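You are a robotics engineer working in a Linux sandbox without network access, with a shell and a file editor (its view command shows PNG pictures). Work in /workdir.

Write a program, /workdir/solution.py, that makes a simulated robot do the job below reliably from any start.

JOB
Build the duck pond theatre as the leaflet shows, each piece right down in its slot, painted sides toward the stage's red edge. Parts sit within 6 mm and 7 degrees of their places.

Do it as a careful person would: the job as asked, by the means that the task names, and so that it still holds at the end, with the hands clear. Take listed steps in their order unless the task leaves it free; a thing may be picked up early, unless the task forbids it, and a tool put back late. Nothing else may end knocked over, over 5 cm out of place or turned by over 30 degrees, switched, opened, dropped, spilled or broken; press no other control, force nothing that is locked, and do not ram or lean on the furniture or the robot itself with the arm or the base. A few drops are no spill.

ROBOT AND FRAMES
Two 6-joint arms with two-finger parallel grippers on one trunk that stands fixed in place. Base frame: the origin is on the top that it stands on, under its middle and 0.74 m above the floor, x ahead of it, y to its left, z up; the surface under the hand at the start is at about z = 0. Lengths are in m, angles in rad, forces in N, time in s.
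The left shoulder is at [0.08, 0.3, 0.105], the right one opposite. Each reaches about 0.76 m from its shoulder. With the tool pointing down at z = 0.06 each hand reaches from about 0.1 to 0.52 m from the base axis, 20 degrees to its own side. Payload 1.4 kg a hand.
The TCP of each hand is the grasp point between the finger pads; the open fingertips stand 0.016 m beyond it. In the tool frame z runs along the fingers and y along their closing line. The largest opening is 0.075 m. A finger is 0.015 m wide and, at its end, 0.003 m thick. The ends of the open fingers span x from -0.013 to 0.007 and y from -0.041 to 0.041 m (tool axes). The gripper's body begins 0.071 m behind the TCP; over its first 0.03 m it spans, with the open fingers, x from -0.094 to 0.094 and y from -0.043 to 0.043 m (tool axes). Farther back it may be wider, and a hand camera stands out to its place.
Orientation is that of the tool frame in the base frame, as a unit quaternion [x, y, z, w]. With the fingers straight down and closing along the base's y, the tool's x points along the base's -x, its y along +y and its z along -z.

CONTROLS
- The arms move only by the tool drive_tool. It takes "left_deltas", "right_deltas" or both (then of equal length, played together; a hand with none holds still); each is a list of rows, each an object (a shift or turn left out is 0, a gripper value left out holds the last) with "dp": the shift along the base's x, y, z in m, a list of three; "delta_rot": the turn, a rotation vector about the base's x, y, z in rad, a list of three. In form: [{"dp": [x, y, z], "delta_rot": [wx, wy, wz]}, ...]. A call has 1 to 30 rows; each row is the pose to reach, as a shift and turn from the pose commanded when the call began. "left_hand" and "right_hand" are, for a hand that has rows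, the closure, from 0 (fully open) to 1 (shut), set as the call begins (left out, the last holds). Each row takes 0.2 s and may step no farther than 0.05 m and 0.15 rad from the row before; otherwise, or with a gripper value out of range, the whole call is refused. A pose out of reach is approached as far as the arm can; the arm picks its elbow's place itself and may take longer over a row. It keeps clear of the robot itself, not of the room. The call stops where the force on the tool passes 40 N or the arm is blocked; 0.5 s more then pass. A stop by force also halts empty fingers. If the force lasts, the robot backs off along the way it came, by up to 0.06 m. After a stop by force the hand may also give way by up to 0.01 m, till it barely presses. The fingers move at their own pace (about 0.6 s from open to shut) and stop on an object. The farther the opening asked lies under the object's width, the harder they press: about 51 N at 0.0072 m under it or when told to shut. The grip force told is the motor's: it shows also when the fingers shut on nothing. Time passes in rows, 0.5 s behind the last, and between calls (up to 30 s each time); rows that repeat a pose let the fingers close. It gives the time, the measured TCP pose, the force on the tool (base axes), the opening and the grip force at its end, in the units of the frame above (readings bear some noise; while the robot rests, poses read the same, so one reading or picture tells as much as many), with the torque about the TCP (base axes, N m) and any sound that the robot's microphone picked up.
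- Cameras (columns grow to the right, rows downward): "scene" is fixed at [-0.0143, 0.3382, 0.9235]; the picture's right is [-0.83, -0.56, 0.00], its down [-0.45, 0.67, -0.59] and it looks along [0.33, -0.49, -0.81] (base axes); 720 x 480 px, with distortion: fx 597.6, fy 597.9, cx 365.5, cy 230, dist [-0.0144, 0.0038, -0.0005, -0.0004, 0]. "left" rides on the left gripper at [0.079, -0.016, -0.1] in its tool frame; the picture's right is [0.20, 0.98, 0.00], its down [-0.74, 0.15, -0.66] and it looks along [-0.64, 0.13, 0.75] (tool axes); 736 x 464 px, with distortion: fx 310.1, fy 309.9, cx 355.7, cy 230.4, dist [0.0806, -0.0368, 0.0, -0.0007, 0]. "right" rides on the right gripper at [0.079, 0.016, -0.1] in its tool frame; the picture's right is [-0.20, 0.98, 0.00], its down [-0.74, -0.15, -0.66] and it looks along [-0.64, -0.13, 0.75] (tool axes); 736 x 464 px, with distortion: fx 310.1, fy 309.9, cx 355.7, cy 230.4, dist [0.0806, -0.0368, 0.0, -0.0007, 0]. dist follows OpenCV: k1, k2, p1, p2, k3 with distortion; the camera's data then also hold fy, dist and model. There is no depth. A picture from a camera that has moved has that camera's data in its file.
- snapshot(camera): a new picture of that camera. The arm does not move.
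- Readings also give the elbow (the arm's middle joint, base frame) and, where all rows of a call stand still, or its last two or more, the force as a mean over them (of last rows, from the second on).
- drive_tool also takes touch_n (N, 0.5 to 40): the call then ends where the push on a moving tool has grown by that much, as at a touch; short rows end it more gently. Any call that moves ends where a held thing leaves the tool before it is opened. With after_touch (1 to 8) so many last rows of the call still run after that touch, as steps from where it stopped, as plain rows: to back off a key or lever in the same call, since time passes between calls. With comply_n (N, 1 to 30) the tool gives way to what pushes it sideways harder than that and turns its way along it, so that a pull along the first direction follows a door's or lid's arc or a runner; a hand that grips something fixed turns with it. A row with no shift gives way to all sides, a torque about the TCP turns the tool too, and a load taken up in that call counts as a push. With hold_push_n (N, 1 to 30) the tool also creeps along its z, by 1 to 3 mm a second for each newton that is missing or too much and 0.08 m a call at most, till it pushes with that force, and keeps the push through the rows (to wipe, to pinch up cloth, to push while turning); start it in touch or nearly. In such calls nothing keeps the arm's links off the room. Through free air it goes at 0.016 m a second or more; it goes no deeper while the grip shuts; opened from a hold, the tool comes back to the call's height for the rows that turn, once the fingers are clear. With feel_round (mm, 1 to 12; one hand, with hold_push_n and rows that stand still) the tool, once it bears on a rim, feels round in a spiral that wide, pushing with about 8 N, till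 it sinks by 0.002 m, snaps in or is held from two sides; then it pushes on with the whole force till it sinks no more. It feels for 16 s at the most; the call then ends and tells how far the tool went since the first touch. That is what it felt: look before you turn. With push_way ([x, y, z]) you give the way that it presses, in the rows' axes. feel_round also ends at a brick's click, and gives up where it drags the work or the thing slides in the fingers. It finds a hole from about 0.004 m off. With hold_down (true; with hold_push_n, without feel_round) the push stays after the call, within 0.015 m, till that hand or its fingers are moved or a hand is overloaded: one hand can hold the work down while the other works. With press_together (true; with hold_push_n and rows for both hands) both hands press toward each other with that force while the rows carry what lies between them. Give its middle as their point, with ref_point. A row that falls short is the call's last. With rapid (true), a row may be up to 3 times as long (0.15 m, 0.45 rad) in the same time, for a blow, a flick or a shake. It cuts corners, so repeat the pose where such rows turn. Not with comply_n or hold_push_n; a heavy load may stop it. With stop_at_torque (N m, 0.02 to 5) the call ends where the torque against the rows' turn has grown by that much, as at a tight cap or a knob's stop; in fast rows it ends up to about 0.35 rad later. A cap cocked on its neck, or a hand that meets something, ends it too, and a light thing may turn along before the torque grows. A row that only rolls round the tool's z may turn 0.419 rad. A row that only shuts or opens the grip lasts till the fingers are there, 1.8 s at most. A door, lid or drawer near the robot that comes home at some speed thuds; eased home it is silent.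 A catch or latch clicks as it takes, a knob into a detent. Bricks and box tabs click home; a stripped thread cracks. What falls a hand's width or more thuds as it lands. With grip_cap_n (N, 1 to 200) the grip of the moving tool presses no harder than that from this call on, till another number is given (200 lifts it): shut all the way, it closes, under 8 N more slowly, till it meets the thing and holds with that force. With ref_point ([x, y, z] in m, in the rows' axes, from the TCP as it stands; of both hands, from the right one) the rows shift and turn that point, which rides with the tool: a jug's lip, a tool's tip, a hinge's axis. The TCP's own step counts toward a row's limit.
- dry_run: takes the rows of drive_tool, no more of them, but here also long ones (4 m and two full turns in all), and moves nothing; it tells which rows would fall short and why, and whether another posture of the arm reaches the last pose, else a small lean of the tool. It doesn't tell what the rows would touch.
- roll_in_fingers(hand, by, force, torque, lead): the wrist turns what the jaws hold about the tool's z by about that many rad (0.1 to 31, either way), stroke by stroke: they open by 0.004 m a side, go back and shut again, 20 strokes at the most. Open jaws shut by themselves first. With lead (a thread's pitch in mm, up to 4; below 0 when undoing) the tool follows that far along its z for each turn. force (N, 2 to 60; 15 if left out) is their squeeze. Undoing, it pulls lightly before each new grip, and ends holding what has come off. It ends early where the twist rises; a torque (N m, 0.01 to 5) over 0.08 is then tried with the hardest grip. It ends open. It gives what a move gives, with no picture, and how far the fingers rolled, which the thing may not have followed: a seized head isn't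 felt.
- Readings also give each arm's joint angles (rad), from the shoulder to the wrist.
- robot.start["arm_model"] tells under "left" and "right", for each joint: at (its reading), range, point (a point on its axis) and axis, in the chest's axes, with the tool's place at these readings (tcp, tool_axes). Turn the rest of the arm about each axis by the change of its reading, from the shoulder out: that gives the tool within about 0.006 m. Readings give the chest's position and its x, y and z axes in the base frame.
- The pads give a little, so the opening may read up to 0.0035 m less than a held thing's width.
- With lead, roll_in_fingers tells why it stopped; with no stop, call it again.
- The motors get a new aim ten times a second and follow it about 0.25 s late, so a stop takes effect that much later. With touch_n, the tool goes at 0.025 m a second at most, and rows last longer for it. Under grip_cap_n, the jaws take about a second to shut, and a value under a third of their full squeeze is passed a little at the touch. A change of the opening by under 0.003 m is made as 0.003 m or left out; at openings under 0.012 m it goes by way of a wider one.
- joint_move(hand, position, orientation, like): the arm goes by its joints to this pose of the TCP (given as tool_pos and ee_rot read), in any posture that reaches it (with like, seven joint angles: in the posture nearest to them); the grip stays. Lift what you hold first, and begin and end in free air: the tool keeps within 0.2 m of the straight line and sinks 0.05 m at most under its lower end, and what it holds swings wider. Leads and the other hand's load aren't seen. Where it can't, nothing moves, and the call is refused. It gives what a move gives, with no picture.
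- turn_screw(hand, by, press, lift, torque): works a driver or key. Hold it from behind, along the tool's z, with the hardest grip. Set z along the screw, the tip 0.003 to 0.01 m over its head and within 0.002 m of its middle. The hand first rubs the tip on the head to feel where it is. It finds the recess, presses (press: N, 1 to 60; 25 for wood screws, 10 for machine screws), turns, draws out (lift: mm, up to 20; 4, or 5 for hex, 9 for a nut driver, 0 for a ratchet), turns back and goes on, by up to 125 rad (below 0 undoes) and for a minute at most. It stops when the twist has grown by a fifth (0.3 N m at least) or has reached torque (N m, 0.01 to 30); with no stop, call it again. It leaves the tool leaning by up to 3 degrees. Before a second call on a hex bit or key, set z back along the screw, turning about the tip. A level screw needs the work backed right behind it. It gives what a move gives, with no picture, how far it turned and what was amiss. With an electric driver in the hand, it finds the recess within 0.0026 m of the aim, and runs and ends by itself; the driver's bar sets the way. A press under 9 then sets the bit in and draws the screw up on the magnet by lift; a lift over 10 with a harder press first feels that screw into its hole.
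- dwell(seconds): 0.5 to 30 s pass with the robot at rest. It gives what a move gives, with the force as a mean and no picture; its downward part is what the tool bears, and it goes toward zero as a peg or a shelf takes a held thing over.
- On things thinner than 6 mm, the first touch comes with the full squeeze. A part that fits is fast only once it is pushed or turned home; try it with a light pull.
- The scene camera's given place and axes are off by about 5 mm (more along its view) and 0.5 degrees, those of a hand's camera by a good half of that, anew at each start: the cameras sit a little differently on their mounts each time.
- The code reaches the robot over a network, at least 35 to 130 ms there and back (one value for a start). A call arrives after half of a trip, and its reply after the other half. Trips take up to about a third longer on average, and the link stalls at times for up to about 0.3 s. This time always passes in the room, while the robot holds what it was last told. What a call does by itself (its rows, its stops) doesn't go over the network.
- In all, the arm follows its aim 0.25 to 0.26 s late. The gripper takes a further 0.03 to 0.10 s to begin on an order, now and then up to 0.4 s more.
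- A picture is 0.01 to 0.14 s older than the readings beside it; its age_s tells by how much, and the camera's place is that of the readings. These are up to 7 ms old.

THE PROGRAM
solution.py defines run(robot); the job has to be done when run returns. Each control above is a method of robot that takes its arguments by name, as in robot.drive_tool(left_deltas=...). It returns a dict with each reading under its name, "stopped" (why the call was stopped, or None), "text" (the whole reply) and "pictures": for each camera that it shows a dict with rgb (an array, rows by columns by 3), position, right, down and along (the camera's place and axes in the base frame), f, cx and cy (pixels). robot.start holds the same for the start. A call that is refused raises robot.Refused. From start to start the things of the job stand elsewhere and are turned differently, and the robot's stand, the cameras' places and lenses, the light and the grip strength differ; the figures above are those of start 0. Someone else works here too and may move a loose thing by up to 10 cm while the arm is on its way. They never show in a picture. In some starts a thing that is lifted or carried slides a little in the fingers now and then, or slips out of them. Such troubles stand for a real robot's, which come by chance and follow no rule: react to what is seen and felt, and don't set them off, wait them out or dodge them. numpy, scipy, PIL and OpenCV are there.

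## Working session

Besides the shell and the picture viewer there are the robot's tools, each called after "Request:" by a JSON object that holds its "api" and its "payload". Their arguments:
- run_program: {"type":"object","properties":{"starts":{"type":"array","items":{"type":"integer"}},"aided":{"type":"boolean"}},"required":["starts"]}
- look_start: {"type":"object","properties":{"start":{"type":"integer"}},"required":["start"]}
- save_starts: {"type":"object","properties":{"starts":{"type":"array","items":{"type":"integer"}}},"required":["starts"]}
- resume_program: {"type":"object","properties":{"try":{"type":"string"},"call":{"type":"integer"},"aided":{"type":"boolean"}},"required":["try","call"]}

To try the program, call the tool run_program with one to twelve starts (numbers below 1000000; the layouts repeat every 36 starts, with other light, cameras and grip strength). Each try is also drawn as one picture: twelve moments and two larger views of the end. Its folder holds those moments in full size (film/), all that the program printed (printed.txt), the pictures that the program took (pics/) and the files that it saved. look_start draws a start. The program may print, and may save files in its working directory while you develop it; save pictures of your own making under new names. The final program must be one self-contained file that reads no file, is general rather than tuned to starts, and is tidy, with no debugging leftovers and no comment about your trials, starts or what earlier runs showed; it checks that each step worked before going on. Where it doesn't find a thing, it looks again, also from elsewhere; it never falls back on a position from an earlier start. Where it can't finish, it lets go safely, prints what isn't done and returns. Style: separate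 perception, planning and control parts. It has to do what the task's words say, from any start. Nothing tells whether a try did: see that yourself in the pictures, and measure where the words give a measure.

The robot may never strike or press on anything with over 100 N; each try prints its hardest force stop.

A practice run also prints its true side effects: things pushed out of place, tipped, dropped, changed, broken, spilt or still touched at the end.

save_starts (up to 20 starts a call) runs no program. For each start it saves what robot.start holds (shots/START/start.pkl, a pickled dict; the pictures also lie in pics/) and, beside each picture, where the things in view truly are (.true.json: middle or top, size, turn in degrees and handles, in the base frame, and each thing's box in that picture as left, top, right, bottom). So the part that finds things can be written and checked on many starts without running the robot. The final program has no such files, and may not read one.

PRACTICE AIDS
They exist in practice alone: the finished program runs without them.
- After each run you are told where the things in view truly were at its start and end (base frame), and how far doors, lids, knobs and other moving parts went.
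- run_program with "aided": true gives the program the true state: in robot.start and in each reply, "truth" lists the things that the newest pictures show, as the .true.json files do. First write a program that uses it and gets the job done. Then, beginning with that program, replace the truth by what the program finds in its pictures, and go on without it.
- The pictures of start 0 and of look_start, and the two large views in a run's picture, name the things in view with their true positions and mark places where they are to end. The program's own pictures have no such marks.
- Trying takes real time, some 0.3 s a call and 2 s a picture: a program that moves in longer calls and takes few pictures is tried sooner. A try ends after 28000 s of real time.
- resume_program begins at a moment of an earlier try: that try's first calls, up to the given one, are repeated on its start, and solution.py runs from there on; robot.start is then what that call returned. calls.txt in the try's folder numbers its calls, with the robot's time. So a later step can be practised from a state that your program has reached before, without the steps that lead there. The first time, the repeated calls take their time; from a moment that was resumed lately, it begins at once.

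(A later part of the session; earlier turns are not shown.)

Request:
{"api": "run_program", "payload": {"starts": [226,334,370,406,442,500030,500035,500024,500087,500013]}}

```text
start 226: the program ran to its end; ended at 1849 s after 708 calls; force stops 0; side effects: none; picture: runs/027_start226/film.png
truly, at the start (base frame, m): sky flat middle [0.509, 0.157, 0.088], turned -90.0 degrees; hill flat middle [0.509, -0.377, 0.056], turned -90.0 degrees; apple tree middle [0.439, 0.212, 0.073], turned -90.0 degrees; cherry tree middle [0.439, 0.102, 0.073], turned -90.0 degrees; long wave strip middle [0.439, -0.377, 0.032], turned -90.0 degrees; mother duck middle [0.369, 0.211, 0.046], turned -90.0 degrees; duckling middle [0.369, 0.096, 0.034], turned -90.0 degrees; duckling middle [0.369, -0.314, 0.034], turned -90.0 degrees; short wave strip middle [0.304, 0.157, 0.026], turned -90.0 degrees; reed clump middle [0.369, -0.385, 0.046], turned -90.0 degrees; reed clump middle [0.369, -0.45, 0.046], turned -90.0 degrees; card sun middle [0.246, 0.157, 0.059], turned -90.0 degrees; curtain pillar middle [0.304, -0.332, 0.087], turned -90.0 degrees; curtain pillar middle [0.304, -0.422, 0.087], turned -90.0 degrees; star arch middle [0.554, -0.284, 0.01], turned 90.0 degrees; theatre board middle [0.374, -0.11, 0.03], turned -90.0 degrees
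truly, at the end (base frame, m): sky flat middle [0.409, -0.11, 0.093], turned -90.0 degrees; hill flat middle [0.381, -0.11, 0.061], turned -90.0 degrees; apple tree middle [0.353, -0.044, 0.078], turned -90.0 degrees; cherry tree middle [0.353, -0.176, 0.078], turned -90.0 degrees; long wave strip middle [0.325, -0.11, 0.037], turned -90.0 degrees; mother duck middle [0.297, -0.066, 0.051], turned -90.0 degrees; duckling middle [0.297, -0.125, 0.039], turned -90.0 degrees; duckling middle [0.297, -0.169, 0.039], turned -90.0 degrees; short wave strip middle [0.269, -0.11, 0.031], turned -90.0 degrees; reed clump middle [0.269, -0.034, 0.051], turned -90.0 degrees; reed clump middle [0.269, -0.186, 0.051], turned -90.0 degrees; curtain pillar middle [0.243, -0.002, 0.092], turned -90.0 degrees; curtain pillar middle [0.243, -0.219, 0.092], turned -89.0 degrees; star arch middle [0.243, -0.111, 0.177], turned -90.0 degrees
!! 564 drive_tool stopped in row 5 (right hand): the held thing left the tool; the commanded pose is now the measured one ["right joints allow a turn about the tool's z of: [0.349, -0.698]", 'stopped in row 5 (right hand): the held thing left the tool; the commanded pose is now the measured one']
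A step failed: the right arm stopped: stopped in row 5 (right hand): the held thing left the tool; the commanded pose is now the measured one
A step failed: the arch is not where it was
A step failed: no way to grasp the arch
A step failed: the arch is not where it was
A step failed: the arch is not where it was
UNFINISHED []
calls 708 real 2903 in calls 2274 cpu 417 MB 429

start 334: the program ran to its end; ended at 1651 s after 693 calls; force stops 0; side effects: none; picture: runs/027_start334/film.png
truly, at the start (base frame, m): sky flat middle [0.509, 0.157, 0.088], turned -90.0 degrees; hill flat middle [0.509, -0.377, 0.056], turned -90.0 degrees; apple tree middle [0.439, 0.212, 0.073], turned -90.0 degrees; cherry tree middle [0.439, 0.102, 0.073], turned -90.0 degrees; long wave strip middle [0.439, -0.377, 0.032], turned -90.0 degrees; mother duck middle [0.369, 0.211, 0.046], turned -90.0 degrees; duckling middle [0.369, 0.096, 0.034], turned -90.0 degrees; duckling middle [0.369, -0.314, 0.034], turned -90.0 degrees; short wave strip middle [0.304, 0.157, 0.026], turned -90.0 degrees; reed clump middle [0.369, -0.385, 0.046], turned -90.0 degrees; reed clump middle [0.369, -0.45, 0.046], turned -90.0 degrees; card sun middle [0.246, 0.157, 0.059], turned -90.0 degrees; curtain pillar middle [0.304, -0.332, 0.087], turned -91.0 degrees; curtain pillar middle [0.304, -0.422, 0.087], turned -90.0 degrees; star arch middle [0.554, -0.284, 0.01], turned 90.0 degrees; theatre board middle [0.374, -0.11, 0.03], turned -90.0 degrees
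truly, at the end (base frame, m): sky flat middle [0.409, -0.109, 0.093], turned -90.0 degrees; hill flat middle [0.381, -0.11, 0.061], turned -90.0 degrees; apple tree middle [0.353, -0.044, 0.078], turned -90.0 degrees; cherry tree middle [0.353, -0.176, 0.078], turned -90.0 degrees; long wave strip middle [0.325, -0.11, 0.037], turned -90.0 degrees; mother duck middle [0.297, -0.066, 0.051], turned -90.0 degrees; duckling middle [0.297, -0.125, 0.039], turned -90.0 degrees; duckling middle [0.297, -0.169, 0.039], turned -90.0 degrees; short wave strip middle [0.269, -0.111, 0.031], turned -90.0 degrees; reed clump middle [0.269, -0.034, 0.051], turned -89.0 degrees; card sun middle [0.408, -0.16, 0.161], turned -91.0 degrees; curtain pillar middle [0.243, -0.002, 0.092], turned -90.0 degrees; curtain pillar middle [0.243, -0.218, 0.092], turned -90.0 degrees; star arch middle [0.243, -0.111, 0.177], turned -90.0 degrees
A step failed: no way to grasp the arch
!! 561 drive_tool stopped in row 1 (right hand): the held thing left the tool; the commanded pose is now the measured one ["right joints allow a turn about the tool's z of: [0.524, -3.491]", 'stopped in row 1 (right hand): the held thing left the tool; the commanded pose is now the measured one']
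A step failed: the right arm stopped: stopped in row 1 (right hand): the held thing left the tool; the commanded pose is now the measured one
UNFINISHED []
calls 693 real 2611 in calls 2088 cpu 335 MB 406

start 370: the program ran to its end; ended at 1868 s after 666 calls; force stops 0; side effects: none; picture: runs/027_start370/film.png
truly, at the start (base frame, m): sky flat middle [0.509, 0.157, 0.088], turned -90.0 degrees; hill flat middle [0.509, -0.377, 0.056], turned -90.0 degrees; apple tree middle [0.439, 0.212, 0.073], turned -90.0 degrees; cherry tree middle [0.439, 0.102, 0.073], turned -90.0 degrees; long wave strip middle [0.439, -0.377, 0.032], turned -90.0 degrees; mother duck middle [0.369, 0.211, 0.046], turned -90.0 degrees; duckling middle [0.369, 0.096, 0.034], turned -90.0 degrees; duckling middle [0.369, -0.314, 0.034], turned -90.0 degrees; short wave strip middle [0.304, 0.157, 0.026], turned -90.0 degrees; reed clump middle [0.369, -0.385, 0.046], turned -90.0 degrees; reed clump middle [0.369, -0.45, 0.046], turned -90.0 degrees; card sun middle [0.246, 0.157, 0.059], turned -90.0 degrees; curtain pillar middle [0.304, -0.332, 0.087], turned -89.0 degrees; curtain pillar middle [0.304, -0.422, 0.087], turned -90.0 degrees; star arch middle [0.554, -0.284, 0.01], turned 90.0 degrees; theatre board middle [0.374, -0.11, 0.03], turned -90.0 degrees
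truly, at the end (base frame, m): sky flat middle [0.409, -0.109, 0.093], turned -90.0 degrees; hill flat middle [0.381, -0.11, 0.061], turned -90.0 degrees; apple tree middle [0.353, -0.044, 0.078], turned -91.0 degrees; cherry tree middle [0.353, -0.177, 0.078], turned -90.0 degrees; long wave strip middle [0.325, -0.11, 0.037], turned -90.0 degrees; mother duck middle [0.296, -0.066, 0.051], turned -90.0 degrees; duckling middle [0.297, -0.125, 0.039], turned -90.0 degrees; duckling middle [0.297, -0.169, 0.039], turned -90.0 degrees; short wave strip middle [0.269, -0.11, 0.031], turned -90.0 degrees; reed clump middle [0.269, -0.034, 0.051], turned -89.0 degrees; reed clump middle [0.269, -0.187, 0.051], turned -89.0 degrees; card sun middle [0.409, -0.162, 0.161], turned -91.0 degrees; curtain pillar middle [0.243, -0.003, 0.092], turned -90.0 degrees; curtain pillar middle [0.243, -0.219, 0.092], turned -89.0 degrees; star arch middle [0.452, -0.569, 0.006], turned 151.0 degrees
A step failed: no way to grasp the arch
A step failed: the arch is not where it was
A step failed: no way to grasp the arch
!! 582 drive_tool stopped in row 4 (right hand): the held thing left the tool; the commanded pose is now the measured one ["right joints allow a turn about the tool's z of: [0.873, -3.316]", 'stopped in row 4 (right hand): the held thing left the tool; the commanded pose is now the measured one']
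A step failed: the right arm stopped: stopped in row 4 (right hand): the held thing left the tool; the commanded pose is now the measured one
!! 601 drive_tool stopped in row 3 (right hand): the held thing left the tool; the commanded pose is now the measured one ["right joints allow a turn about the tool's z of: [0.698, -0.524]", 'stopped in row 3 (right hand): the held thing left the tool; the commanded pose is now the measured one']
A step failed: the right arm stopped: stopped in row 3 (right hand): the held thing left the tool; the commanded pose is now the measured one
A step failed: the right arm does not reach
A step failed: no way to grasp the arch
A step failed: no way to grasp the arch
A step failed: no way to grasp the arch
A step failed: no way to grasp the arch
A step failed: no way to grasp the arch
A step failed: no way to grasp the arch
A step failed: no way to grasp the arch
!! 653 drive_tool None ["right hand out of reach, approached as far as the arm can: row 7 (row 7: the arm would meet the robot's body; short by 0.004 m and 0.0 rad)", "right joints allow a turn about the tool's z of: [2.793, -1.745]"]
A step failed: the right arm stopped: out of reach
!! 658 drive_tool None ["right hand out of reach, approached as far as the arm can: row 8 (row 8: the arm would meet the robot's body; short by 0.005 m and 0.0 rad)", "right joints allow a turn about the tool's z of: [0.0, -1.047]"]
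A step failed: the right arm stopped: out of reach
UNFINISHED ['arch']
calls 666 real 2961 in calls 2138 cpu 607 MB 413

start 406: the program ran to its end; ended at 1805 s after 711 calls; force stops 0; side effects: none; picture: runs/027_start406/film.png
truly, at the start (base frame, m): sky flat middle [0.509, 0.157, 0.088], turned -90.0 degrees; hill flat middle [0.509, -0.377, 0.056], turned -90.0 degrees; apple tree middle [0.439, 0.212, 0.073], turned -90.0 degrees; cherry tree middle [0.439, 0.102, 0.073], turned -90.0 degrees; long wave strip middle [0.439, -0.377, 0.032], turned -90.0 degrees; mother duck middle [0.369, 0.211, 0.046], turned -90.0 degrees; duckling middle [0.369, 0.096, 0.034], turned -90.0 degrees; duckling middle [0.369, -0.314, 0.034], turned -90.0 degrees; short wave strip middle [0.304, 0.157, 0.026], turned -90.0 degrees; reed clump middle [0.369, -0.385, 0.046], turned -90.0 degrees; reed clump middle [0.369, -0.45, 0.046], turned -90.0 degrees; card sun middle [0.246, 0.157, 0.059], turned -90.0 degrees; curtain pillar middle [0.304, -0.332, 0.087], turned -90.0 degrees; curtain pillar middle [0.304, -0.422, 0.087], turned -90.0 degrees; star arch middle [0.554, -0.284, 0.01], turned 90.0 degrees; theatre board middle [0.374, -0.11, 0.03], turned -90.0 degrees
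truly, at the end (base frame, m): sky flat middle [0.408, -0.109, 0.093], turned -90.0 degrees; hill flat middle [0.38, -0.109, 0.061], turned -90.0 degrees; apple tree middle [0.352, -0.044, 0.078], turned -91.0 degrees; cherry tree middle [0.352, -0.176, 0.078], turned -90.0 degrees; long wave strip middle [0.324, -0.11, 0.037], turned -90.0 degrees; mother duck middle [0.296, -0.066, 0.051], turned -89.0 degrees; duckling middle [0.296, -0.124, 0.039], turned -90.0 degrees; duckling middle [0.296, -0.169, 0.039], turned -90.0 degrees; short wave strip middle [0.268, -0.109, 0.031], turned -90.0 degrees; reed clump middle [0.268, -0.034, 0.051], turned -90.0 degrees; reed clump middle [0.268, -0.186, 0.051], turned -90.0 degrees; card sun middle [0.407, -0.161, 0.161], turned -90.0 degrees; curtain pillar middle [0.242, -0.001, 0.092], turned -90.0 degrees; curtain pillar middle [0.242, -0.218, 0.092], turned -89.0 degrees; star arch middle [0.242, -0.11, 0.177], turned -90.0 degrees
A step failed: no way to grasp the arch
A step failed: no way to grasp the arch
A step failed: no way to grasp the arch
A step failed: the fingers have missed the arch
A step failed: the right arm does not reach
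UNFINISHED []
calls 711 real 2741 in calls 2136 cpu 396 MB 400

start 442: the program ran to its end; ended at 1770 s after 706 calls; force stops 0; side effects: none; picture: runs/027_start442/film.png
truly, at the start (base frame, m): sky flat middle [0.509, 0.157, 0.088], turned -90.0 degrees; hill flat middle [0.509, -0.377, 0.056], turned -90.0 degrees; apple tree middle [0.439, 0.212, 0.073], turned -90.0 degrees; cherry tree middle [0.439, 0.102, 0.073], turned -90.0 degrees; long wave strip middle [0.439, -0.377, 0.032], turned -90.0 degrees; mother duck middle [0.369, 0.211, 0.046], turned -90.0 degrees; duckling middle [0.369, 0.096, 0.034], turned -90.0 degrees; duckling middle [0.369, -0.314, 0.034], turned -90.0 degrees; short wave strip middle [0.304, 0.157, 0.026], turned -90.0 degrees; reed clump middle [0.369, -0.385, 0.046], turned -90.0 degrees; reed clump middle [0.369, -0.45, 0.046], turned -90.0 degrees; card sun middle [0.246, 0.157, 0.059], turned -90.0 degrees; curtain pillar middle [0.304, -0.332, 0.087], turned -90.0 degrees; curtain pillar middle [0.304, -0.422, 0.087], turned -90.0 degrees; star arch middle [0.554, -0.284, 0.01], turned 90.0 degrees; theatre board middle [0.374, -0.11, 0.03], turned -90.0 degrees
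truly, at the end (base frame, m): sky flat middle [0.409, -0.11, 0.093], turned -90.0 degrees; hill flat middle [0.381, -0.11, 0.061], turned -90.0 degrees; apple tree middle [0.356, -0.044, 0.078], turned -90.0 degrees; cherry tree middle [0.353, -0.176, 0.078], turned -90.0 degrees; long wave strip middle [0.325, -0.11, 0.037], turned -90.0 degrees; mother duck middle [0.297, -0.066, 0.051], turned -90.0 degrees; duckling middle [0.297, -0.125, 0.039], turned -90.0 degrees; duckling middle [0.297, -0.169, 0.039], turned -90.0 degrees; short wave strip middle [0.269, -0.11, 0.031], turned -90.0 degrees; reed clump middle [0.269, -0.034, 0.051], turned -90.0 degrees; card sun middle [0.409, -0.161, 0.161], turned -90.0 degrees; curtain pillar middle [0.243, -0.003, 0.092], turned -90.0 degrees; curtain pillar middle [0.243, -0.218, 0.092], turned -90.0 degrees; star arch middle [0.243, -0.111, 0.177], turned -90.0 degrees
A step failed: the fingers have missed the arch
!! 582 drive_tool stopped in row 4 (right hand): the held thing left the tool; the commanded pose is now the measured one ["right joints allow a turn about the tool's z of: [0.524, -0.349]", 'stopped in row 4 (right hand): the held thing left the tool; the commanded pose is now the measured one']
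A step failed: the right arm stopped: stopped in row 4 (right hand): the held thing left the tool; the commanded pose is now the measured one
A step failed: the fingers have missed the arch
!! 638 drive_tool stopped in row 15 (right hand): the held thing left the tool; the commanded pose is now the measured one ["right joints allow a turn about the tool's z of: [1.92, -1.92]", 'stopped in row 15 (right hand): the held thing left the tool; the commanded pose is now the measured one']
A step failed: the right arm stopped: stopped in row 15 (right hand): the held thing left the tool; the commanded pose is now the measured one
A step failed: the arch has slipped out of the right hand
UNFINISHED []
calls 706 real 2797 in calls 2232 cpu 385 MB 393

start 500030: the program ran to its end; ended at 1458 s after 594 calls; force stops 0; side effects: none; picture: runs/027_start500030/film.png
truly, at the start (base frame, m): sky flat middle [0.459, 0.207, 0.088], turned -90.0 degrees; hill flat middle [0.459, -0.327, 0.056], turned -90.0 degrees; apple tree middle [0.389, 0.262, 0.073], turned -90.0 degrees; cherry tree middle [0.389, 0.152, 0.073], turned -90.0 degrees; long wave strip middle [0.389, -0.327, 0.032], turned -90.0 degrees; mother duck middle [0.319, 0.261, 0.046], turned -90.0 degrees; duckling middle [0.319, 0.146, 0.034], turned -90.0 degrees; duckling middle [0.319, -0.264, 0.034], turned -90.0 degrees; short wave strip middle [0.254, 0.207, 0.026], turned -90.0 degrees; reed clump middle [0.319, -0.335, 0.046], turned -90.0 degrees; reed clump middle [0.319, -0.4, 0.046], turned -90.0 degrees; card sun middle [0.196, 0.207, 0.059], turned -90.0 degrees; curtain pillar middle [0.254, -0.281, 0.087], turned -90.0 degrees; curtain pillar middle [0.254, -0.372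, 0.087], turned -90.0 degrees; star arch middle [0.439, -0.06, 0.029], turned -90.0 degrees; theatre board middle [0.324, -0.06, 0.03], turned -90.0 degrees
truly, at the end (base frame, m): sky flat middle [0.359, -0.06, 0.093], turned -90.0 degrees; hill flat middle [0.331, -0.06, 0.061], turned -90.0 degrees; apple tree middle [0.303, 0.006, 0.078], turned -90.0 degrees; cherry tree middle [0.303, -0.126, 0.078], turned -90.0 degrees; long wave strip middle [0.275, -0.059, 0.037], turned -90.0 degrees; mother duck middle [0.247, -0.016, 0.051], turned -90.0 degrees; duckling middle [0.247, -0.075, 0.039], turned -90.0 degrees; duckling middle [0.247, -0.119, 0.039], turned -90.0 degrees; short wave strip middle [0.219, -0.06, 0.031], turned -90.0 degrees; reed clump middle [0.219, 0.016, 0.051], turned -90.0 degrees; card sun middle [0.359, -0.111, 0.161], turned -90.0 degrees; curtain pillar middle [0.193, 0.048, 0.092], turned -90.0 degrees; curtain pillar middle [0.193, -0.169, 0.092], turned -89.0 degrees; star arch middle [0.193, -0.06, 0.177], turned -90.0 degrees
UNFINISHED []
calls 594 real 2335 in calls 1937 cpu 258 MB 378

start 500035: the program ran to its end; ended at 1402 s after 595 calls; force stops 0; side effects: none; picture: runs/027_start500035/film.png
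truly, at the start (base frame, m): sky flat middle [0.509, 0.157, 0.088], turned -90.0 degrees; hill flat middle [0.509, -0.377, 0.056], turned -90.0 degrees; apple tree middle [0.439, 0.212, 0.073], turned -90.0 degrees; cherry tree middle [0.439, 0.102, 0.073], turned -90.0 degrees; long wave strip middle [0.439, -0.377, 0.032], turned -90.0 degrees; mother duck middle [0.369, 0.211, 0.046], turned -90.0 degrees; duckling middle [0.369, 0.096, 0.034], turned -90.0 degrees; duckling middle [0.369, -0.314, 0.034], turned -90.0 degrees; short wave strip middle [0.304, 0.157, 0.026], turned -90.0 degrees; reed clump middle [0.369, -0.385, 0.046], turned -90.0 degrees; reed clump middle [0.369, -0.45, 0.046], turned -90.0 degrees; curtain pillar middle [0.304, -0.332, 0.087], turned -89.0 degrees; curtain pillar middle [0.304, -0.422, 0.087], turned -90.0 degrees; star arch middle [0.489, -0.11, 0.029], turned -90.0 degrees; theatre board middle [0.374, -0.11, 0.03], turned -90.0 degrees; theatre stage middle [0.327, -0.11, 0.019], turned -90.0 degrees
truly, at the end (base frame, m): sky flat middle [0.409, -0.11, 0.093], turned -90.0 degrees; hill flat middle [0.381, -0.11, 0.061], turned -90.0 degrees; apple tree middle [0.353, -0.045, 0.078], turned -90.0 degrees; cherry tree middle [0.353, -0.177, 0.078], turned -91.0 degrees; long wave strip middle [0.325, -0.11, 0.037], turned -90.0 degrees; mother duck middle [0.297, -0.066, 0.051], turned -90.0 degrees; duckling middle [0.297, -0.125, 0.039], turned -90.0 degrees; duckling middle [0.297, -0.169, 0.039], turned -90.0 degrees; short wave strip middle [0.269, -0.11, 0.031], turned -90.0 degrees; reed clump middle [0.269, -0.033, 0.051], turned -90.0 degrees; reed clump middle [0.269, -0.186, 0.051], turned -90.0 degrees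; card sun middle [0.409, -0.163, 0.161], turned -89.0 degrees; curtain pillar middle [0.243, -0.002, 0.092], turned -89.0 degrees; curtain pillar middle [0.243, -0.219, 0.092], turned -90.0 degrees; star arch middle [0.243, -0.11, 0.177], turned -90.0 degrees
UNFINISHED []
calls 595 real 2305 in calls 1918 cpu 257 MB 380

start 500024: the program ran to its end; ended at 1508 s after 611 calls; force stops 0; side effects: none; picture: runs/027_start500024/film.png
truly, at the start (base frame, m): sky flat middle [0.459, 0.107, 0.088], turned -90.0 degrees; hill flat middle [0.459, -0.427, 0.056], turned -90.0 degrees; apple tree middle [0.389, 0.162, 0.073], turned -90.0 degrees; cherry tree middle [0.389, 0.052, 0.073], turned -90.0 degrees; long wave strip middle [0.389, -0.427, 0.032], turned -90.0 degrees; mother duck middle [0.319, 0.161, 0.046], turned -90.0 degrees; duckling middle [0.319, 0.046, 0.034], turned -90.0 degrees; duckling middle [0.319, -0.364, 0.034], turned -90.0 degrees; short wave strip middle [0.254, 0.107, 0.026], turned -90.0 degrees; reed clump middle [0.319, -0.435, 0.046], turned -90.0 degrees; reed clump middle [0.319, -0.5, 0.046], turned -90.0 degrees; card sun middle [0.196, 0.107, 0.059], turned -90.0 degrees; curtain pillar middle [0.254, -0.382, 0.087], turned -90.0 degrees; curtain pillar middle [0.254, -0.472, 0.087], turned -90.0 degrees; star arch middle [0.439, -0.16, 0.029], turned -90.0 degrees
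truly, at the end (base frame, m): sky flat middle [0.359, -0.161, 0.093], turned -90.0 degrees; hill flat middle [0.331, -0.16, 0.061], turned -90.0 degrees; apple tree middle [0.306, -0.094, 0.078], turned -90.0 degrees; cherry tree middle [0.303, -0.226, 0.078], turned -89.0 degrees; long wave strip middle [0.275, -0.161, 0.037], turned -90.0 degrees; mother duck middle [0.247, -0.116, 0.051], turned -90.0 degrees; duckling middle [0.247, -0.175, 0.039], turned -90.0 degrees; duckling middle [0.247, -0.219, 0.039], turned -90.0 degrees; short wave strip middle [0.219, -0.161, 0.031], turned -90.0 degrees; reed clump middle [0.219, -0.084, 0.051], turned -91.0 degrees; card sun middle [0.359, -0.212, 0.161], turned -90.0 degrees; curtain pillar middle [0.193, -0.053, 0.092], turned -90.0 degrees; curtain pillar middle [0.193, -0.268, 0.092], turned -90.0 degrees; star arch middle [0.193, -0.16, 0.177], turned -90.0 degrees; cam toy leaflet middle [0.604, 0.76, 0.253], turned -90.0 degrees
UNFINISHED []
calls 611 real 2362 in calls 1900 cpu 286 MB 378

start 500087: the program ran to its end; ended at 1379 s after 592 calls; force stops 0; side effects: none; picture: runs/027_start500087/film.png
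truly, at the start (base frame, m): sky flat middle [0.509, 0.157, 0.088], turned -90.0 degrees; hill flat middle [0.509, -0.377, 0.056], turned -90.0 degrees; apple tree middle [0.439, 0.212, 0.073], turned -90.0 degrees; cherry tree middle [0.439, 0.102, 0.073], turned -90.0 degrees; long wave strip middle [0.439, -0.377, 0.032], turned -90.0 degrees; mother duck middle [0.369, 0.211, 0.046], turned -90.0 degrees; duckling middle [0.369, 0.096, 0.034], turned -90.0 degrees; duckling middle [0.369, -0.314, 0.034], turned -90.0 degrees; short wave strip middle [0.304, 0.157, 0.026], turned -90.0 degrees; reed clump middle [0.369, -0.385, 0.046], turned -90.0 degrees; reed clump middle [0.369, -0.45, 0.046], turned -90.0 degrees; card sun middle [0.246, 0.157, 0.059], turned -90.0 degrees; curtain pillar middle [0.304, -0.332, 0.087], turned -90.0 degrees; curtain pillar middle [0.304, -0.422, 0.087], turned -90.0 degrees; star arch middle [0.489, -0.11, 0.029], turned -90.0 degrees; theatre board middle [0.374, -0.11, 0.03], turned -90.0 degrees
truly, at the end (base frame, m): sky flat middle [0.409, -0.111, 0.093], turned -90.0 degrees; hill flat middle [0.381, -0.109, 0.061], turned -90.0 degrees; apple tree middle [0.356, -0.043, 0.078], turned -90.0 degrees; cherry tree middle [0.353, -0.176, 0.078], turned -91.0 degrees; long wave strip middle [0.325, -0.11, 0.037], turned -90.0 degrees; mother duck middle [0.297, -0.066, 0.051], turned -90.0 degrees; duckling middle [0.297, -0.125, 0.039], turned -90.0 degrees; duckling middle [0.297, -0.169, 0.039], turned -90.0 degrees; reed clump middle [0.269, -0.034, 0.051], turned -90.0 degrees; card sun middle [0.409, -0.162, 0.161], turned -90.0 degrees; curtain pillar middle [0.243, -0.002, 0.092], turned -90.0 degrees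; curtain pillar middle [0.243, -0.219, 0.092], turned -89.0 degrees; star arch middle [0.243, -0.111, 0.177], turned -90.0 degrees
UNFINISHED []
calls 592 real 2206 in calls 1811 cpu 241 MB 380

start 500013: the program ran to its end; ended at 1328 s after 585 calls; force stops 0; side effects: none; picture: runs/027_start500013/film.png
truly, at the start (base frame, m): sky flat middle [0.459, 0.207, 0.088], turned -90.0 degrees; hill flat middle [0.459, -0.327, 0.056], turned -90.0 degrees; apple tree middle [0.389, 0.262, 0.073], turned -90.0 degrees; cherry tree middle [0.389, 0.152, 0.073], turned -90.0 degrees; long wave strip middle [0.389, -0.327, 0.032], turned -90.0 degrees; mother duck middle [0.319, 0.261, 0.046], turned -90.0 degrees; duckling middle [0.319, 0.146, 0.034], turned -90.0 degrees; duckling middle [0.319, -0.264, 0.034], turned -90.0 degrees; short wave strip middle [0.254, 0.207, 0.026], turned -90.0 degrees; reed clump middle [0.319, -0.335, 0.046], turned -90.0 degrees; reed clump middle [0.319, -0.4, 0.046], turned -90.0 degrees; card sun middle [0.196, 0.207, 0.059], turned -90.0 degrees; curtain pillar middle [0.254, -0.281, 0.087], turned -90.0 degrees; curtain pillar middle [0.254, -0.372, 0.087], turned -90.0 degrees; star arch middle [0.439, -0.06, 0.029], turned -90.0 degrees; theatre board middle [0.324, -0.06, 0.03], turned -90.0 degrees
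truly, at the end (base frame, m): sky flat middle [0.359, -0.06, 0.093], turned -90.0 degrees; hill flat middle [0.331, -0.06, 0.061], turned -90.0 degrees; apple tree middle [0.303, 0.006, 0.078], turned -90.0 degrees; cherry tree middle [0.303, -0.126, 0.078], turned -90.0 degrees; long wave strip middle [0.275, -0.06, 0.037], turned -90.0 degrees; mother duck middle [0.247, -0.016, 0.051], turned -90.0 degrees; duckling middle [0.247, -0.075, 0.039], turned -90.0 degrees; duckling middle [0.247, -0.119, 0.039], turned -90.0 degrees; short wave strip middle [0.219, -0.059, 0.031], turned -90.0 degrees; reed clump middle [0.219, 0.016, 0.051], turned -90.0 degrees; reed clump middle [0.219, -0.136, 0.051], turned -90.0 degrees; card sun middle [0.359, -0.112, 0.161], turned -89.0 degrees; curtain pillar middle [0.193, 0.048, 0.092], turned -90.0 degrees; curtain pillar middle [0.193, -0.168, 0.092], turned -89.0 degrees; star arch middle [0.193, -0.06, 0.177], turned -90.0 degrees
UNFINISHED []
calls 585 real 2157 in calls 1748 cpu 259 MB 378
```

```bash
cd /workdir; for s in 226 334 370 406 442; do echo "=== $s"; awk '/== .* arch/{p=1} p' runs/027_start$s/full.txt | grep -v "  look\|proposal" | cut -c1-190 | grep -E "==|failed|grasp|shut|swung|grip|locate" | cut -c1-170 | head -70; done
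```

```text
=== 226
== [547] arch t=1332 cpu=261
  [547] locate arch 0 0 [ 226.7 -173.5   10.4] [113.5   0.2 139.6]
  [550] locate arch 1 1 [ 226.3 -174.4   10.7] [-113.9    0.2 -138.9]
  [552] locate arch 2 2 [ 226.7 -174.2   10.3] [-113.8    0.1 -139.5]
  [552] grasp arch right [-0.9 -0.4 -0.1] [ 11.2 -93.5  18.3] 0.03324880129013584
  [563] shut [ 1.2 -0.   0.7  5.1 20.8 -1. ] 0.0355 0.03324880129013584
A step failed: the right arm stopped: stopped in row 5 (right hand): the held thing left the tool; the commanded pose is now the measured one
== [567] arch t=1389 cpu=274
  [567] locate arch 0 0 [ 227.  -174.2    9.5] [-111.3   -0.  -141.3]
  [571] locate arch 1 1 [ 228.1 -173.6   11. ] [-108.4    2.5 -141.9]
  [573] locate arch 2 1 [ 227.5 -171.9   15.6] [123.2   1.2 129.1]
  [575] locate arch 3 2 [ 228.2 -172.5    8.1] [119.6  -0.3 133.8]
  [577] locate arch 4 3 [ 228.1 -173.4    8. ] [-121.2    1.  -133. ]
  [577] grasp arch right [-1.   0.2  0. ] [ 14.1 -72.2  17.6] 0.03489976548866522
A step failed: the arch is not where it was
== [580] arch t=1441 cpu=304
  [582] locate arch 1 0 [ 228.1 -173.4    8. ] [-121.2    1.  -133. ]
  [584] locate arch 2 1 [ 227.5 -172.8    8. ] [-124.3    0.9 -130.1]
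  [586] locate arch 3 2 [ 228.6 -173.6    6.4] [124.   -0.7 130.1]
A step failed: no way to grasp the arch
== [586] arch t=1462 cpu=319
  [586] locate arch 0 0 [ 228.6 -173.6    6.4] [124.   -0.7 130.1]
  [589] locate arch 1 1 [ 229.2 -174.8    4.6] [120.7  -0.4 132.8]
  [591] locate arch 2 2 [ 227.4 -173.5    7. ] [125.2  -0.4 128.4]
  [593] locate arch 3 3 [ 227.4 -173.3    7.3] [125.2  -0.5 128.6]
  [593] grasp arch right [-0.8  0.6  0.1] [16.1 59.4 18.1] 0.036832440659322764
  [601] shut [  3.   -0.9  -1.  -19.4   5.7  -0.8] 0.0373 0.036832440659322764
== [605] arch t=1538 cpu=341
  [605] locate arch 0 0 [ 226.2 -232.9    8. ] [122.9  -1.1 131.2]
  [608] locate arch 1 1 [ 231.5 -232.     6.6] [-124.8   -2.1 -128.5]
  [610] locate arch 2 2 [ 231.2 -232.5    6.9] [-124.6   -2.1 -128.1]
  [610] grasp arch right [-0.8  0.6  0.1] [16.1 -4.2 19.4] 0.03961550915105178
  [620] shut [ 3.7  1.3 -1.7 -3.3 29.  -3.9] 0.0395 0.03961550915105178
  [623] grip [  -1.1    0.3   -0.1 -130.8    3.4   28.1]
== [623] arch t=1590 cpu=356
  [623] grasp arch left [ 0.  -0.9 -0.5] [ 0.  88.  19.6] 0.013000000000000001
A step failed: the arch is not where it was
== [632] arch t=1621 cpu=362
  [632] grasp arch left [ 0.  -1.  -0.2] [ 0.  88.  22.9] 0.013000000000000001
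  [640] swung 94.66715067587606 0.0
A step failed: the arch is not where it was
== [644] arch t=1676 cpu=383
  [644] grasp arch left [ 0.  -0.8 -0.6] [ 0.  66.  26.2] 0.013000000000000001
  [663] shut [  2.3  -0.8   2.4  50.6  32.5 -13.9] 0.012 0.013000000000000001
== [666] arch t=1739 cpu=389
== [707] end t=1839 cpu=417
=== 334
== [537] arch t=1232 cpu=230
  [537] locate arch 0 0 [ 227.3 -171.4   10.4] [-111.2   -0.  -140.7]
  [540] locate arch 1 1 [ 227.2 -171.9    9.5] [-111.8    1.4 -139.5]
  [542] locate arch 2 2 [ 227.7 -174.4    7.2] [-112.6   -0.  -140.4]
  [544] locate arch 3 3 [ 227.6 -174.4    7.9] [113.7   0.3 139.5]
A step failed: no way to grasp the arch
== [544] arch t=1258 cpu=249
  [544] locate arch 0 0 [ 227.6 -174.4    7.9] [113.7   0.3 139.5]
  [546] locate arch 1 1 [ 227.9 -173.6    7.9] [-111.8    0.6 -140.2]
  [548] locate arch 2 2 [ 226.6 -173.7    9.4] [-120.9    0.7 -131.9]
  [550] locate arch 3 2 [ 226.6 -173.8    8.3] [-123.4    0.1 -130.3]
  [550] grasp arch right [-0.7  0.7  0.2] [ 16.3 -37.2  17.8] 0.040385636697038804
A step failed: the right arm stopped: stopped in row 1 (right hand): the held thing left the tool; the commanded pose is now the measured one
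== [564] arch t=1332 cpu=271
  [564] locate arch 0 0 [ 226.9 -173.9    7.9] [-126.4    0.4 -127.3]
  [568] locate arch 1 1 [ 238.  -175.6    8.4] [-124.1    0.9 -129.7]
  [570] locate arch 2 2 [ 238.8 -175.     7.3] [124.2  -0.7 129.7]
  [570] grasp arch right [-0.8 -0.5  0.1] [16.1 45.1 18.4] 0.038480136907505326
  [579] shut [ -0.2  -0.4 -10.6   9.6 -35.4  -0.7] 0.0402 0.038480136907505326
  [582] grip [-11.3  -3.4  -4.9   1.9  70.3 146.8]
== [582] arch t=1383 cpu=287
  [582] grasp arch left [ 0.  -0.9 -0.3] [ 0.  88.  26.2] 0.013000000000000001
  [600] shut [ 0.9 -0.4  4.7  0.5  4.  21.3] 0.0122 0.013000000000000001
== [603] arch t=1455 cpu=298
== [692] end t=1640 cpu=334
=== 370
== [542] arch t=1245 cpu=235
  [542] locate arch 0 0 [ 227.  -173.8   11.1] [-108.4    0.1 -143.5]
  [545] locate arch 1 1 [ 228.2 -174.8    8.8] [-103.4    0.1 -147. ]
  [547] locate arch 2 2 [ 227.1 -174.3   11.7] [103.4   0.2 147.3]
A step failed: no way to grasp the arch
== [547] arch t=1265 cpu=247
  [547] locate arch 0 0 [ 227.1 -174.3   11.7] [103.4   0.2 147.3]
  [549] locate arch 1 1 [ 225.7 -176.6   18.4] [-117.9    2.3 -133.8]
  [551] locate arch 2 2 [ 225.9 -175.6   16.8] [-119.     0.2 -135. ]
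  [553] locate arch 3 3 [ 226.6 -173.5   11.1] [118.    1.2 134.8]
  [555] locate arch 4 4 [ 226.6 -173.8   11.3] [117.7   0.9 135.3]
  [555] grasp arch right [-1.   0.2  0. ] [ 14.1 -37.8  19.1] 0.03800055126857346
A step failed: the arch is not where it was
== [558] arch t=1315 cpu=275
  [558] locate arch 0 0 [ 228.1 -159.2   15.4] [116.6   0.3 136.8]
  [560] locate arch 1 1 [ 224.9 -170.9   13.9] [-113.3    0.8 -138.3]
  [562] locate arch 2 2 [ 227.7 -174.     9.8] [110.7  -0.  141.9]
  [565] locate arch 3 2 [ 227.1 -173.9   10.7] [111.   -0.  141.6]
A step failed: no way to grasp the arch
== [565] arch t=1340 cpu=294
  [565] locate arch 0 0 [ 227.1 -173.9   10.7] [111.   -0.  141.6]
  [567] locate arch 1 1 [ 226.1 -175.2   18.1] [-124.9    0.4 -129.2]
  [569] locate arch 2 2 [ 228.4 -174.     9.3] [-109.6    0.4 -141.3]
  [571] locate arch 3 2 [ 227.  -174.    10.6] [111.8   0.1 140.9]
  [573] locate arch 4 3 [ 226.9 -174.    10.9] [111.5   0.1 141.3]
  [573] grasp arch right [-0.9  0.4 -0.1] [11.2 73.7 19.6] 0.03658066150459477
A step failed: the right arm stopped: stopped in row 4 (right hand): the held thing left the tool; the commanded pose is now the measured one
== [585] arch t=1420 cpu=322
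  [585] locate arch 0 0 [ 227.  -173.2   10.8] [-110.2   -0.  -142.4]
  [588] locate arch 1 1 [ 226.1 -170.3   11.2] [-123.5    1.  -129.9]
  [591] locate arch 2 2 [ 227.4 -174.3    7.4] [122.    0.1 132.1]
  [593] locate arch 3 3 [ 227.  -174.3    7.4] [124.3   0.  130. ]
  [593] grasp arch right [-0.9 -0.4  0.1] [15.3 45.1 18.7] 0.03919264778264967
A step failed: the right arm stopped: stopped in row 3 (right hand): the held thing left the tool; the commanded pose is now the measured one
== [604] arch t=1476 cpu=343
  [604] locate arch 0 0 [ 226.9 -174.8    7.6] [123.7   0.1 130.8]
  [608] locate arch 1 1 [ 234.2 -167.7   10.7] [-123.6   -1.9 -127.4]
  [611] locate arch 2 2 [ 234.7 -174.8    6.6] [-124.2   -2.9 -127.9]
  [613] locate arch 3 2 [ 234.6 -174.6    6.9] [-124.    -2.9 -128.2]
  [613] grasp arch right [-0.9  0.4  0.1] [15.3 87.3 16.9] 0.034425663837022814
  [623] shut [ 3.1 -0.9 -7.9 -2.2 17.  -7.6] 0.0386 0.034425663837022814
A step failed: the right arm does not reach
== [628] arch t=1556 cpu=364
  [628] locate arch 0 0 [ 235.3 -259.5    7.7] [-121.3   -2.9 -130.6]
  [630] locate arch 1 1 [ 238.3 -257.3    9.4] [-122.3   -5.4 -125.9]
  [632] locate arch 2 2 [ 239.1 -259.5    7.6] [-123.4   -6.3 -126.1]
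  [634] locate arch 3 3 [ 239.2 -259.4    7.3] [-122.6   -6.  -126.5]
  [634] grasp arch right [-0.8  0.6  0.1] [12.2 -6.  19.3] 0.04021933379620272
  [642] shut [  8.1   1.   -5.3   0.2 -97.6  -2.9] 0.0416 0.04021933379620272
  [644] grip [ -2.9  -8.5  -7.8  73.4  30.3 -54.8]
== [644] arch t=1610 cpu=384
A step failed: no way to grasp the arch
== [645] arch t=1643 cpu=415
A step failed: no way to grasp the arch
== [646] arch t=1674 cpu=447
A step failed: no way to grasp the arch
== [647] arch t=1706 cpu=477
A step failed: no way to grasp the arch
== [648] arch t=1737 cpu=507
A step failed: no way to grasp the arch
== [649] arch t=1768 cpu=542
A step failed: no way to grasp the arch
== [650] arch t=1800 cpu=572
A step failed: no way to grasp the arch
== [651] end t=1831 cpu=605
A step failed: the right arm stopped: out of reach
A step failed: the right arm stopped: out of reach
=== 406
== [544] arch t=1252 cpu=229
  [544] locate arch 0 0 [ 227.2 -174.1   10.3] [111.9   0.1 140.7]
  [547] locate arch 1 1 [ 226.3 -171.6   13.2] [-111.5    1.  -140.4]
  [549] locate arch 2 2 [ 225.6 -172.4   16.3] [111.3   1.2 140.2]
  [551] locate arch 3 3 [ 226.9 -174.1   10.5] [112.    0.2 140.7]
  [553] locate arch 4 4 [ 226.9 -174.1   10.4] [111.8   0.2 141. ]
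A step failed: no way to grasp the arch
== [553] arch t=1289 cpu=256
  [553] locate arch 0 0 [ 226.9 -174.1   10.4] [111.8   0.2 141. ]
  [555] locate arch 1 1 [ 227.3 -173.6   10.1] [-108.4    0.4 -143.4]
  [558] locate arch 2 2 [ 227.3 -174.    10.3] [107.4   0.1 144.4]
A step failed: no way to grasp the arch
== [558] arch t=1315 cpu=268
  [558] locate arch 0 0 [ 227.3 -174.    10.3] [107.4   0.1 144.4]
  [561] locate arch 1 1 [ 226.3 -167.2   13.4] [-108.4    1.2 -142.5]
  [564] locate arch 2 2 [ 227.5 -174.2    9.9] [112.3   0.  140.5]
  [566] locate arch 3 3 [ 227.2 -174.2   10.3] [-111.5   -0.  -141.3]
A step failed: no way to grasp the arch
== [566] arch t=1358 cpu=288
  [566] locate arch 0 0 [ 227.2 -174.2   10.3] [-111.5   -0.  -141.3]
  [568] locate arch 1 1 [ 226.3 -167.6   13.7] [-110.     1.2 -141.4]
  [570] locate arch 2 2 [ 227.2 -174.1   10.3] [-109.8    0.1 -142.6]
  [572] locate arch 3 2 [ 227.  -174.2   11.5] [109.6   0.4 142.5]
  [572] grasp arch right [-0.9 -0.4 -0.1] [11.2 41.8 20.8] 0.03808948522403585
  [584] shut [  4.8  -1.    2.8   8.  -95.8  -3.1] 0.0008 0.03808948522403585
A step failed: the fingers have missed the arch
== [586] arch t=1440 cpu=308
  [586] locate arch 0 0 [ 226.6 -175.4   10.8] [113.    1.1 139.2]
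  [588] locate arch 1 1 [ 230.  -174.2    6.8] [-124.3   -0.9 -129.8]
  [590] locate arch 2 2 [ 229.8 -174.4    6.9] [-124.4   -0.9 -129.5]
  [590] grasp arch right [-0.8  0.6  0. ] [16.1 69.2 17.6] 0.03558559929032977
  [599] shut [ -0.4  -0.8  -2.2 -11.  -45.8   0.2] 0.0365 0.03558559929032977
== [603] arch t=1491 cpu=322
  [603] locate arch 0 0 [ 228.7 -241.     8.5] [-126.2   -0.3 -126.9]
  [605] locate arch 1 1 [ 230.7 -241.8    9.2] [-123.8   -1.7 -127.9]
  [607] locate arch 2 1 [ 231.2 -243.7    7.8] [-124.4   -2.7 -128.7]
  [609] locate arch 3 1 [ 231.2 -243.5    7.6] [-124.5   -2.5 -128.4]
  [611] locate arch 4 2 [ 231.2 -243.4    7.9] [-123.9   -2.6 -129. ]
  [611] grasp arch right [-0.8  0.6 -0. ] [ 16.1 106.8  15. ] 0.029956257301290024
  [622] shut [  1.7  -0.9 -10.4 -13.5 -62.5   2.3] 0.0335 0.029956257301290024
A step failed: the right arm does not reach
== [627] arch t=1568 cpu=349
  [627] locate arch 0 0 [ 231.7 -306.4    9.4] [-126.4   -1.6 -126. ]
  [631] locate arch 1 1 [ 231.5 -306.7   11.7] [-123.5   -0.7 -126.4]
  [633] locate arch 2 2 [ 231.7 -306.4   10.9] [-123.4   -1.1 -127.2]
  [633] grasp arch right [-0.9  0.4  0.1] [ 12.2 -12.9  18.6] 0.03966261531964126
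  [645] shut [  7.6  -0.9  -5.1   2.7 -61.6  -7.7] 0.0396 0.03966261531964126
  [648] grip [   3.6    0.1   -3.1   14.2   15.7 -110.6]
== [648] arch t=1630 cpu=364
  [648] grasp arch left [ 0.  -0.9 -0.5] [ 0.  44.   9.8] 0.013000000000000001
  [662] shut [-0.5  1.7  1.  -5.7 -4.6  3.1] 0.0121 0.013000000000000001
== [665] arch t=1684 cpu=373
== [696] right pillar t=1744 cpu=384
== [710] end t=1796 cpu=396
=== 442
== [546] arch t=1271 cpu=232
  [546] locate arch 0 0 [ 227.2 -175.3   10. ] [112.6  -0.1 139.8]
  [549] locate arch 1 1 [ 227.2 -164.7   15.5] [-127.9    2.5 -124.5]
  [552] locate arch 2 1 [ 227.6 -174.1    7. ] [124.8   0.  129.2]
  [554] locate arch 3 2 [ 227.5 -173.9    7.1] [124.9   0.  129.2]
  [554] grasp arch right [-0.9  0.4  0. ] [15.3 64.5 18.1] 0.036439775809144294
  [567] shut [ -7.5   0.8  13.7  -0.3 114.5   2.7] 0.0 0.036439775809144294
A step failed: the fingers have missed the arch
== [567] arch t=1343 cpu=252
  [567] locate arch 0 0 [ 227.6 -172.7    7.6] [117.7   0.2 136.2]
  [569] locate arch 1 1 [ 227.4 -173.1    7.7] [-124.1    0.2 -130.1]
  [571] locate arch 2 1 [ 228.1 -173.9    6.7] [-123.6    0.  -130.8]
  [573] locate arch 3 3 [ 228.  -173.9    6.7] [-124.8   -0.1 -129.7]
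  [573] grasp arch right [-0.8 -0.5  0.2] [16.1 76.2 16.6] 0.035842890191764135
  [581] shut [  0.8  -0.1  -0.8   2.8 -18.9   3.5] 0.0365 0.035842890191764135
A step failed: the right arm stopped: stopped in row 4 (right hand): the held thing left the tool; the commanded pose is now the measured one
== [585] arch t=1401 cpu=275
  [585] locate arch 0 0 [ 227.2 -175.2    7.3] [125.1  -0.  129.4]
  [588] locate arch 1 1 [ 227.7 -173.     6.8] [123.8   0.1 130.3]
  [590] locate arch 2 2 [ 227.2 -173.2    7.2] [125.1   0.1 129.2]
  [590] grasp arch right [-0.9 -0.4  0. ] [ 12.2 -98.1  15.2] 0.030562574955460605
  [599] shut [  1.2   0.9   0.1  -0.2 -13.1  -4.6] 0.0323 0.030562574955460605
== [603] arch t=1460 cpu=292
  [603] locate arch 0 0 [223.2 -67.8   7.3] [-125.5    0.3 -128.9]
  [605] locate arch 1 1 [233.  -72.5   6.8] [100.2   1.2 147.1]
  [607] locate arch 2 2 [227.5 -72.2   6.8] [-123.8    0.1 -130.5]
  [609] locate arch 3 3 [227.4 -72.2   6.8] [-124.5    0.  -129.9]
  [609] grasp arch right [-0.8 -0.6  0. ] [ 16.1 -93.7  16. ] 0.032315172055479305
  [615] shut [ -1.1   3.5   2.2  19.8 -19.9   1.6] 0.0 0.032315172055479305
A step failed: the fingers have missed the arch
== [617] arch t=1514 cpu=316
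  [617] locate arch 0 0 [226.8 -73.5   7.1] [-125.5   -0.3 -128.9]
  [620] locate arch 1 1 [234.3 -71.9   7.7] [123.9  -3.9 127.3]
  [622] locate arch 2 2 [234.8 -72.7   6.8] [123.9  -3.9 127.2]
  [622] grasp arch right [-1.  0.  0.] [ 12.5 102.8  13.9] 0.03265890969944163
  [631] shut [ -0.6   0.9  -1.8   8.4 -36.    8.8] 0.0365 0.03265890969944163
  [635] grip [  10.     8.1    2.9   46.1 -132.7   86.5]
== [635] arch t=1570 cpu=335
  [635] grasp arch left [ 0.  -0.5 -0.9] [ 0.  33.  22.9] 0.013000000000000001
A step failed: the right arm stopped: stopped in row 15 (right hand): the held thing left the tool; the commanded pose is now the measured one
== [640] arch t=1597 cpu=341
A step failed: the arch has slipped out of the right hand
== [640] arch t=1597 cpu=342
  [644] locate arch 1 1 [145.1 312.2  35.3] [  0.2  -3.2 -92.1]
  [646] locate arch 2 2 [143.5 303.2  44.4] [  1.    0.9 -90.2]
  [648] locate arch 3 3 [143.4 303.5  44.7] [  0.7   0.6 -90.1]
  [648] grasp arch right [ 0.   0.9 -0.5] [  0.  -55.   29.5] 0.013000000000000001
  [661] shut [  0.5   0.5  -5.7 -22.9   7.5 -19.7] 0.012 0.013000000000000001
  [664] grip [-5.9  0.5 -3.5 -6.6 -7.7 -6. ]
== [664] arch t=1670 cpu=357
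== [705] end t=1760 cpu=384
```

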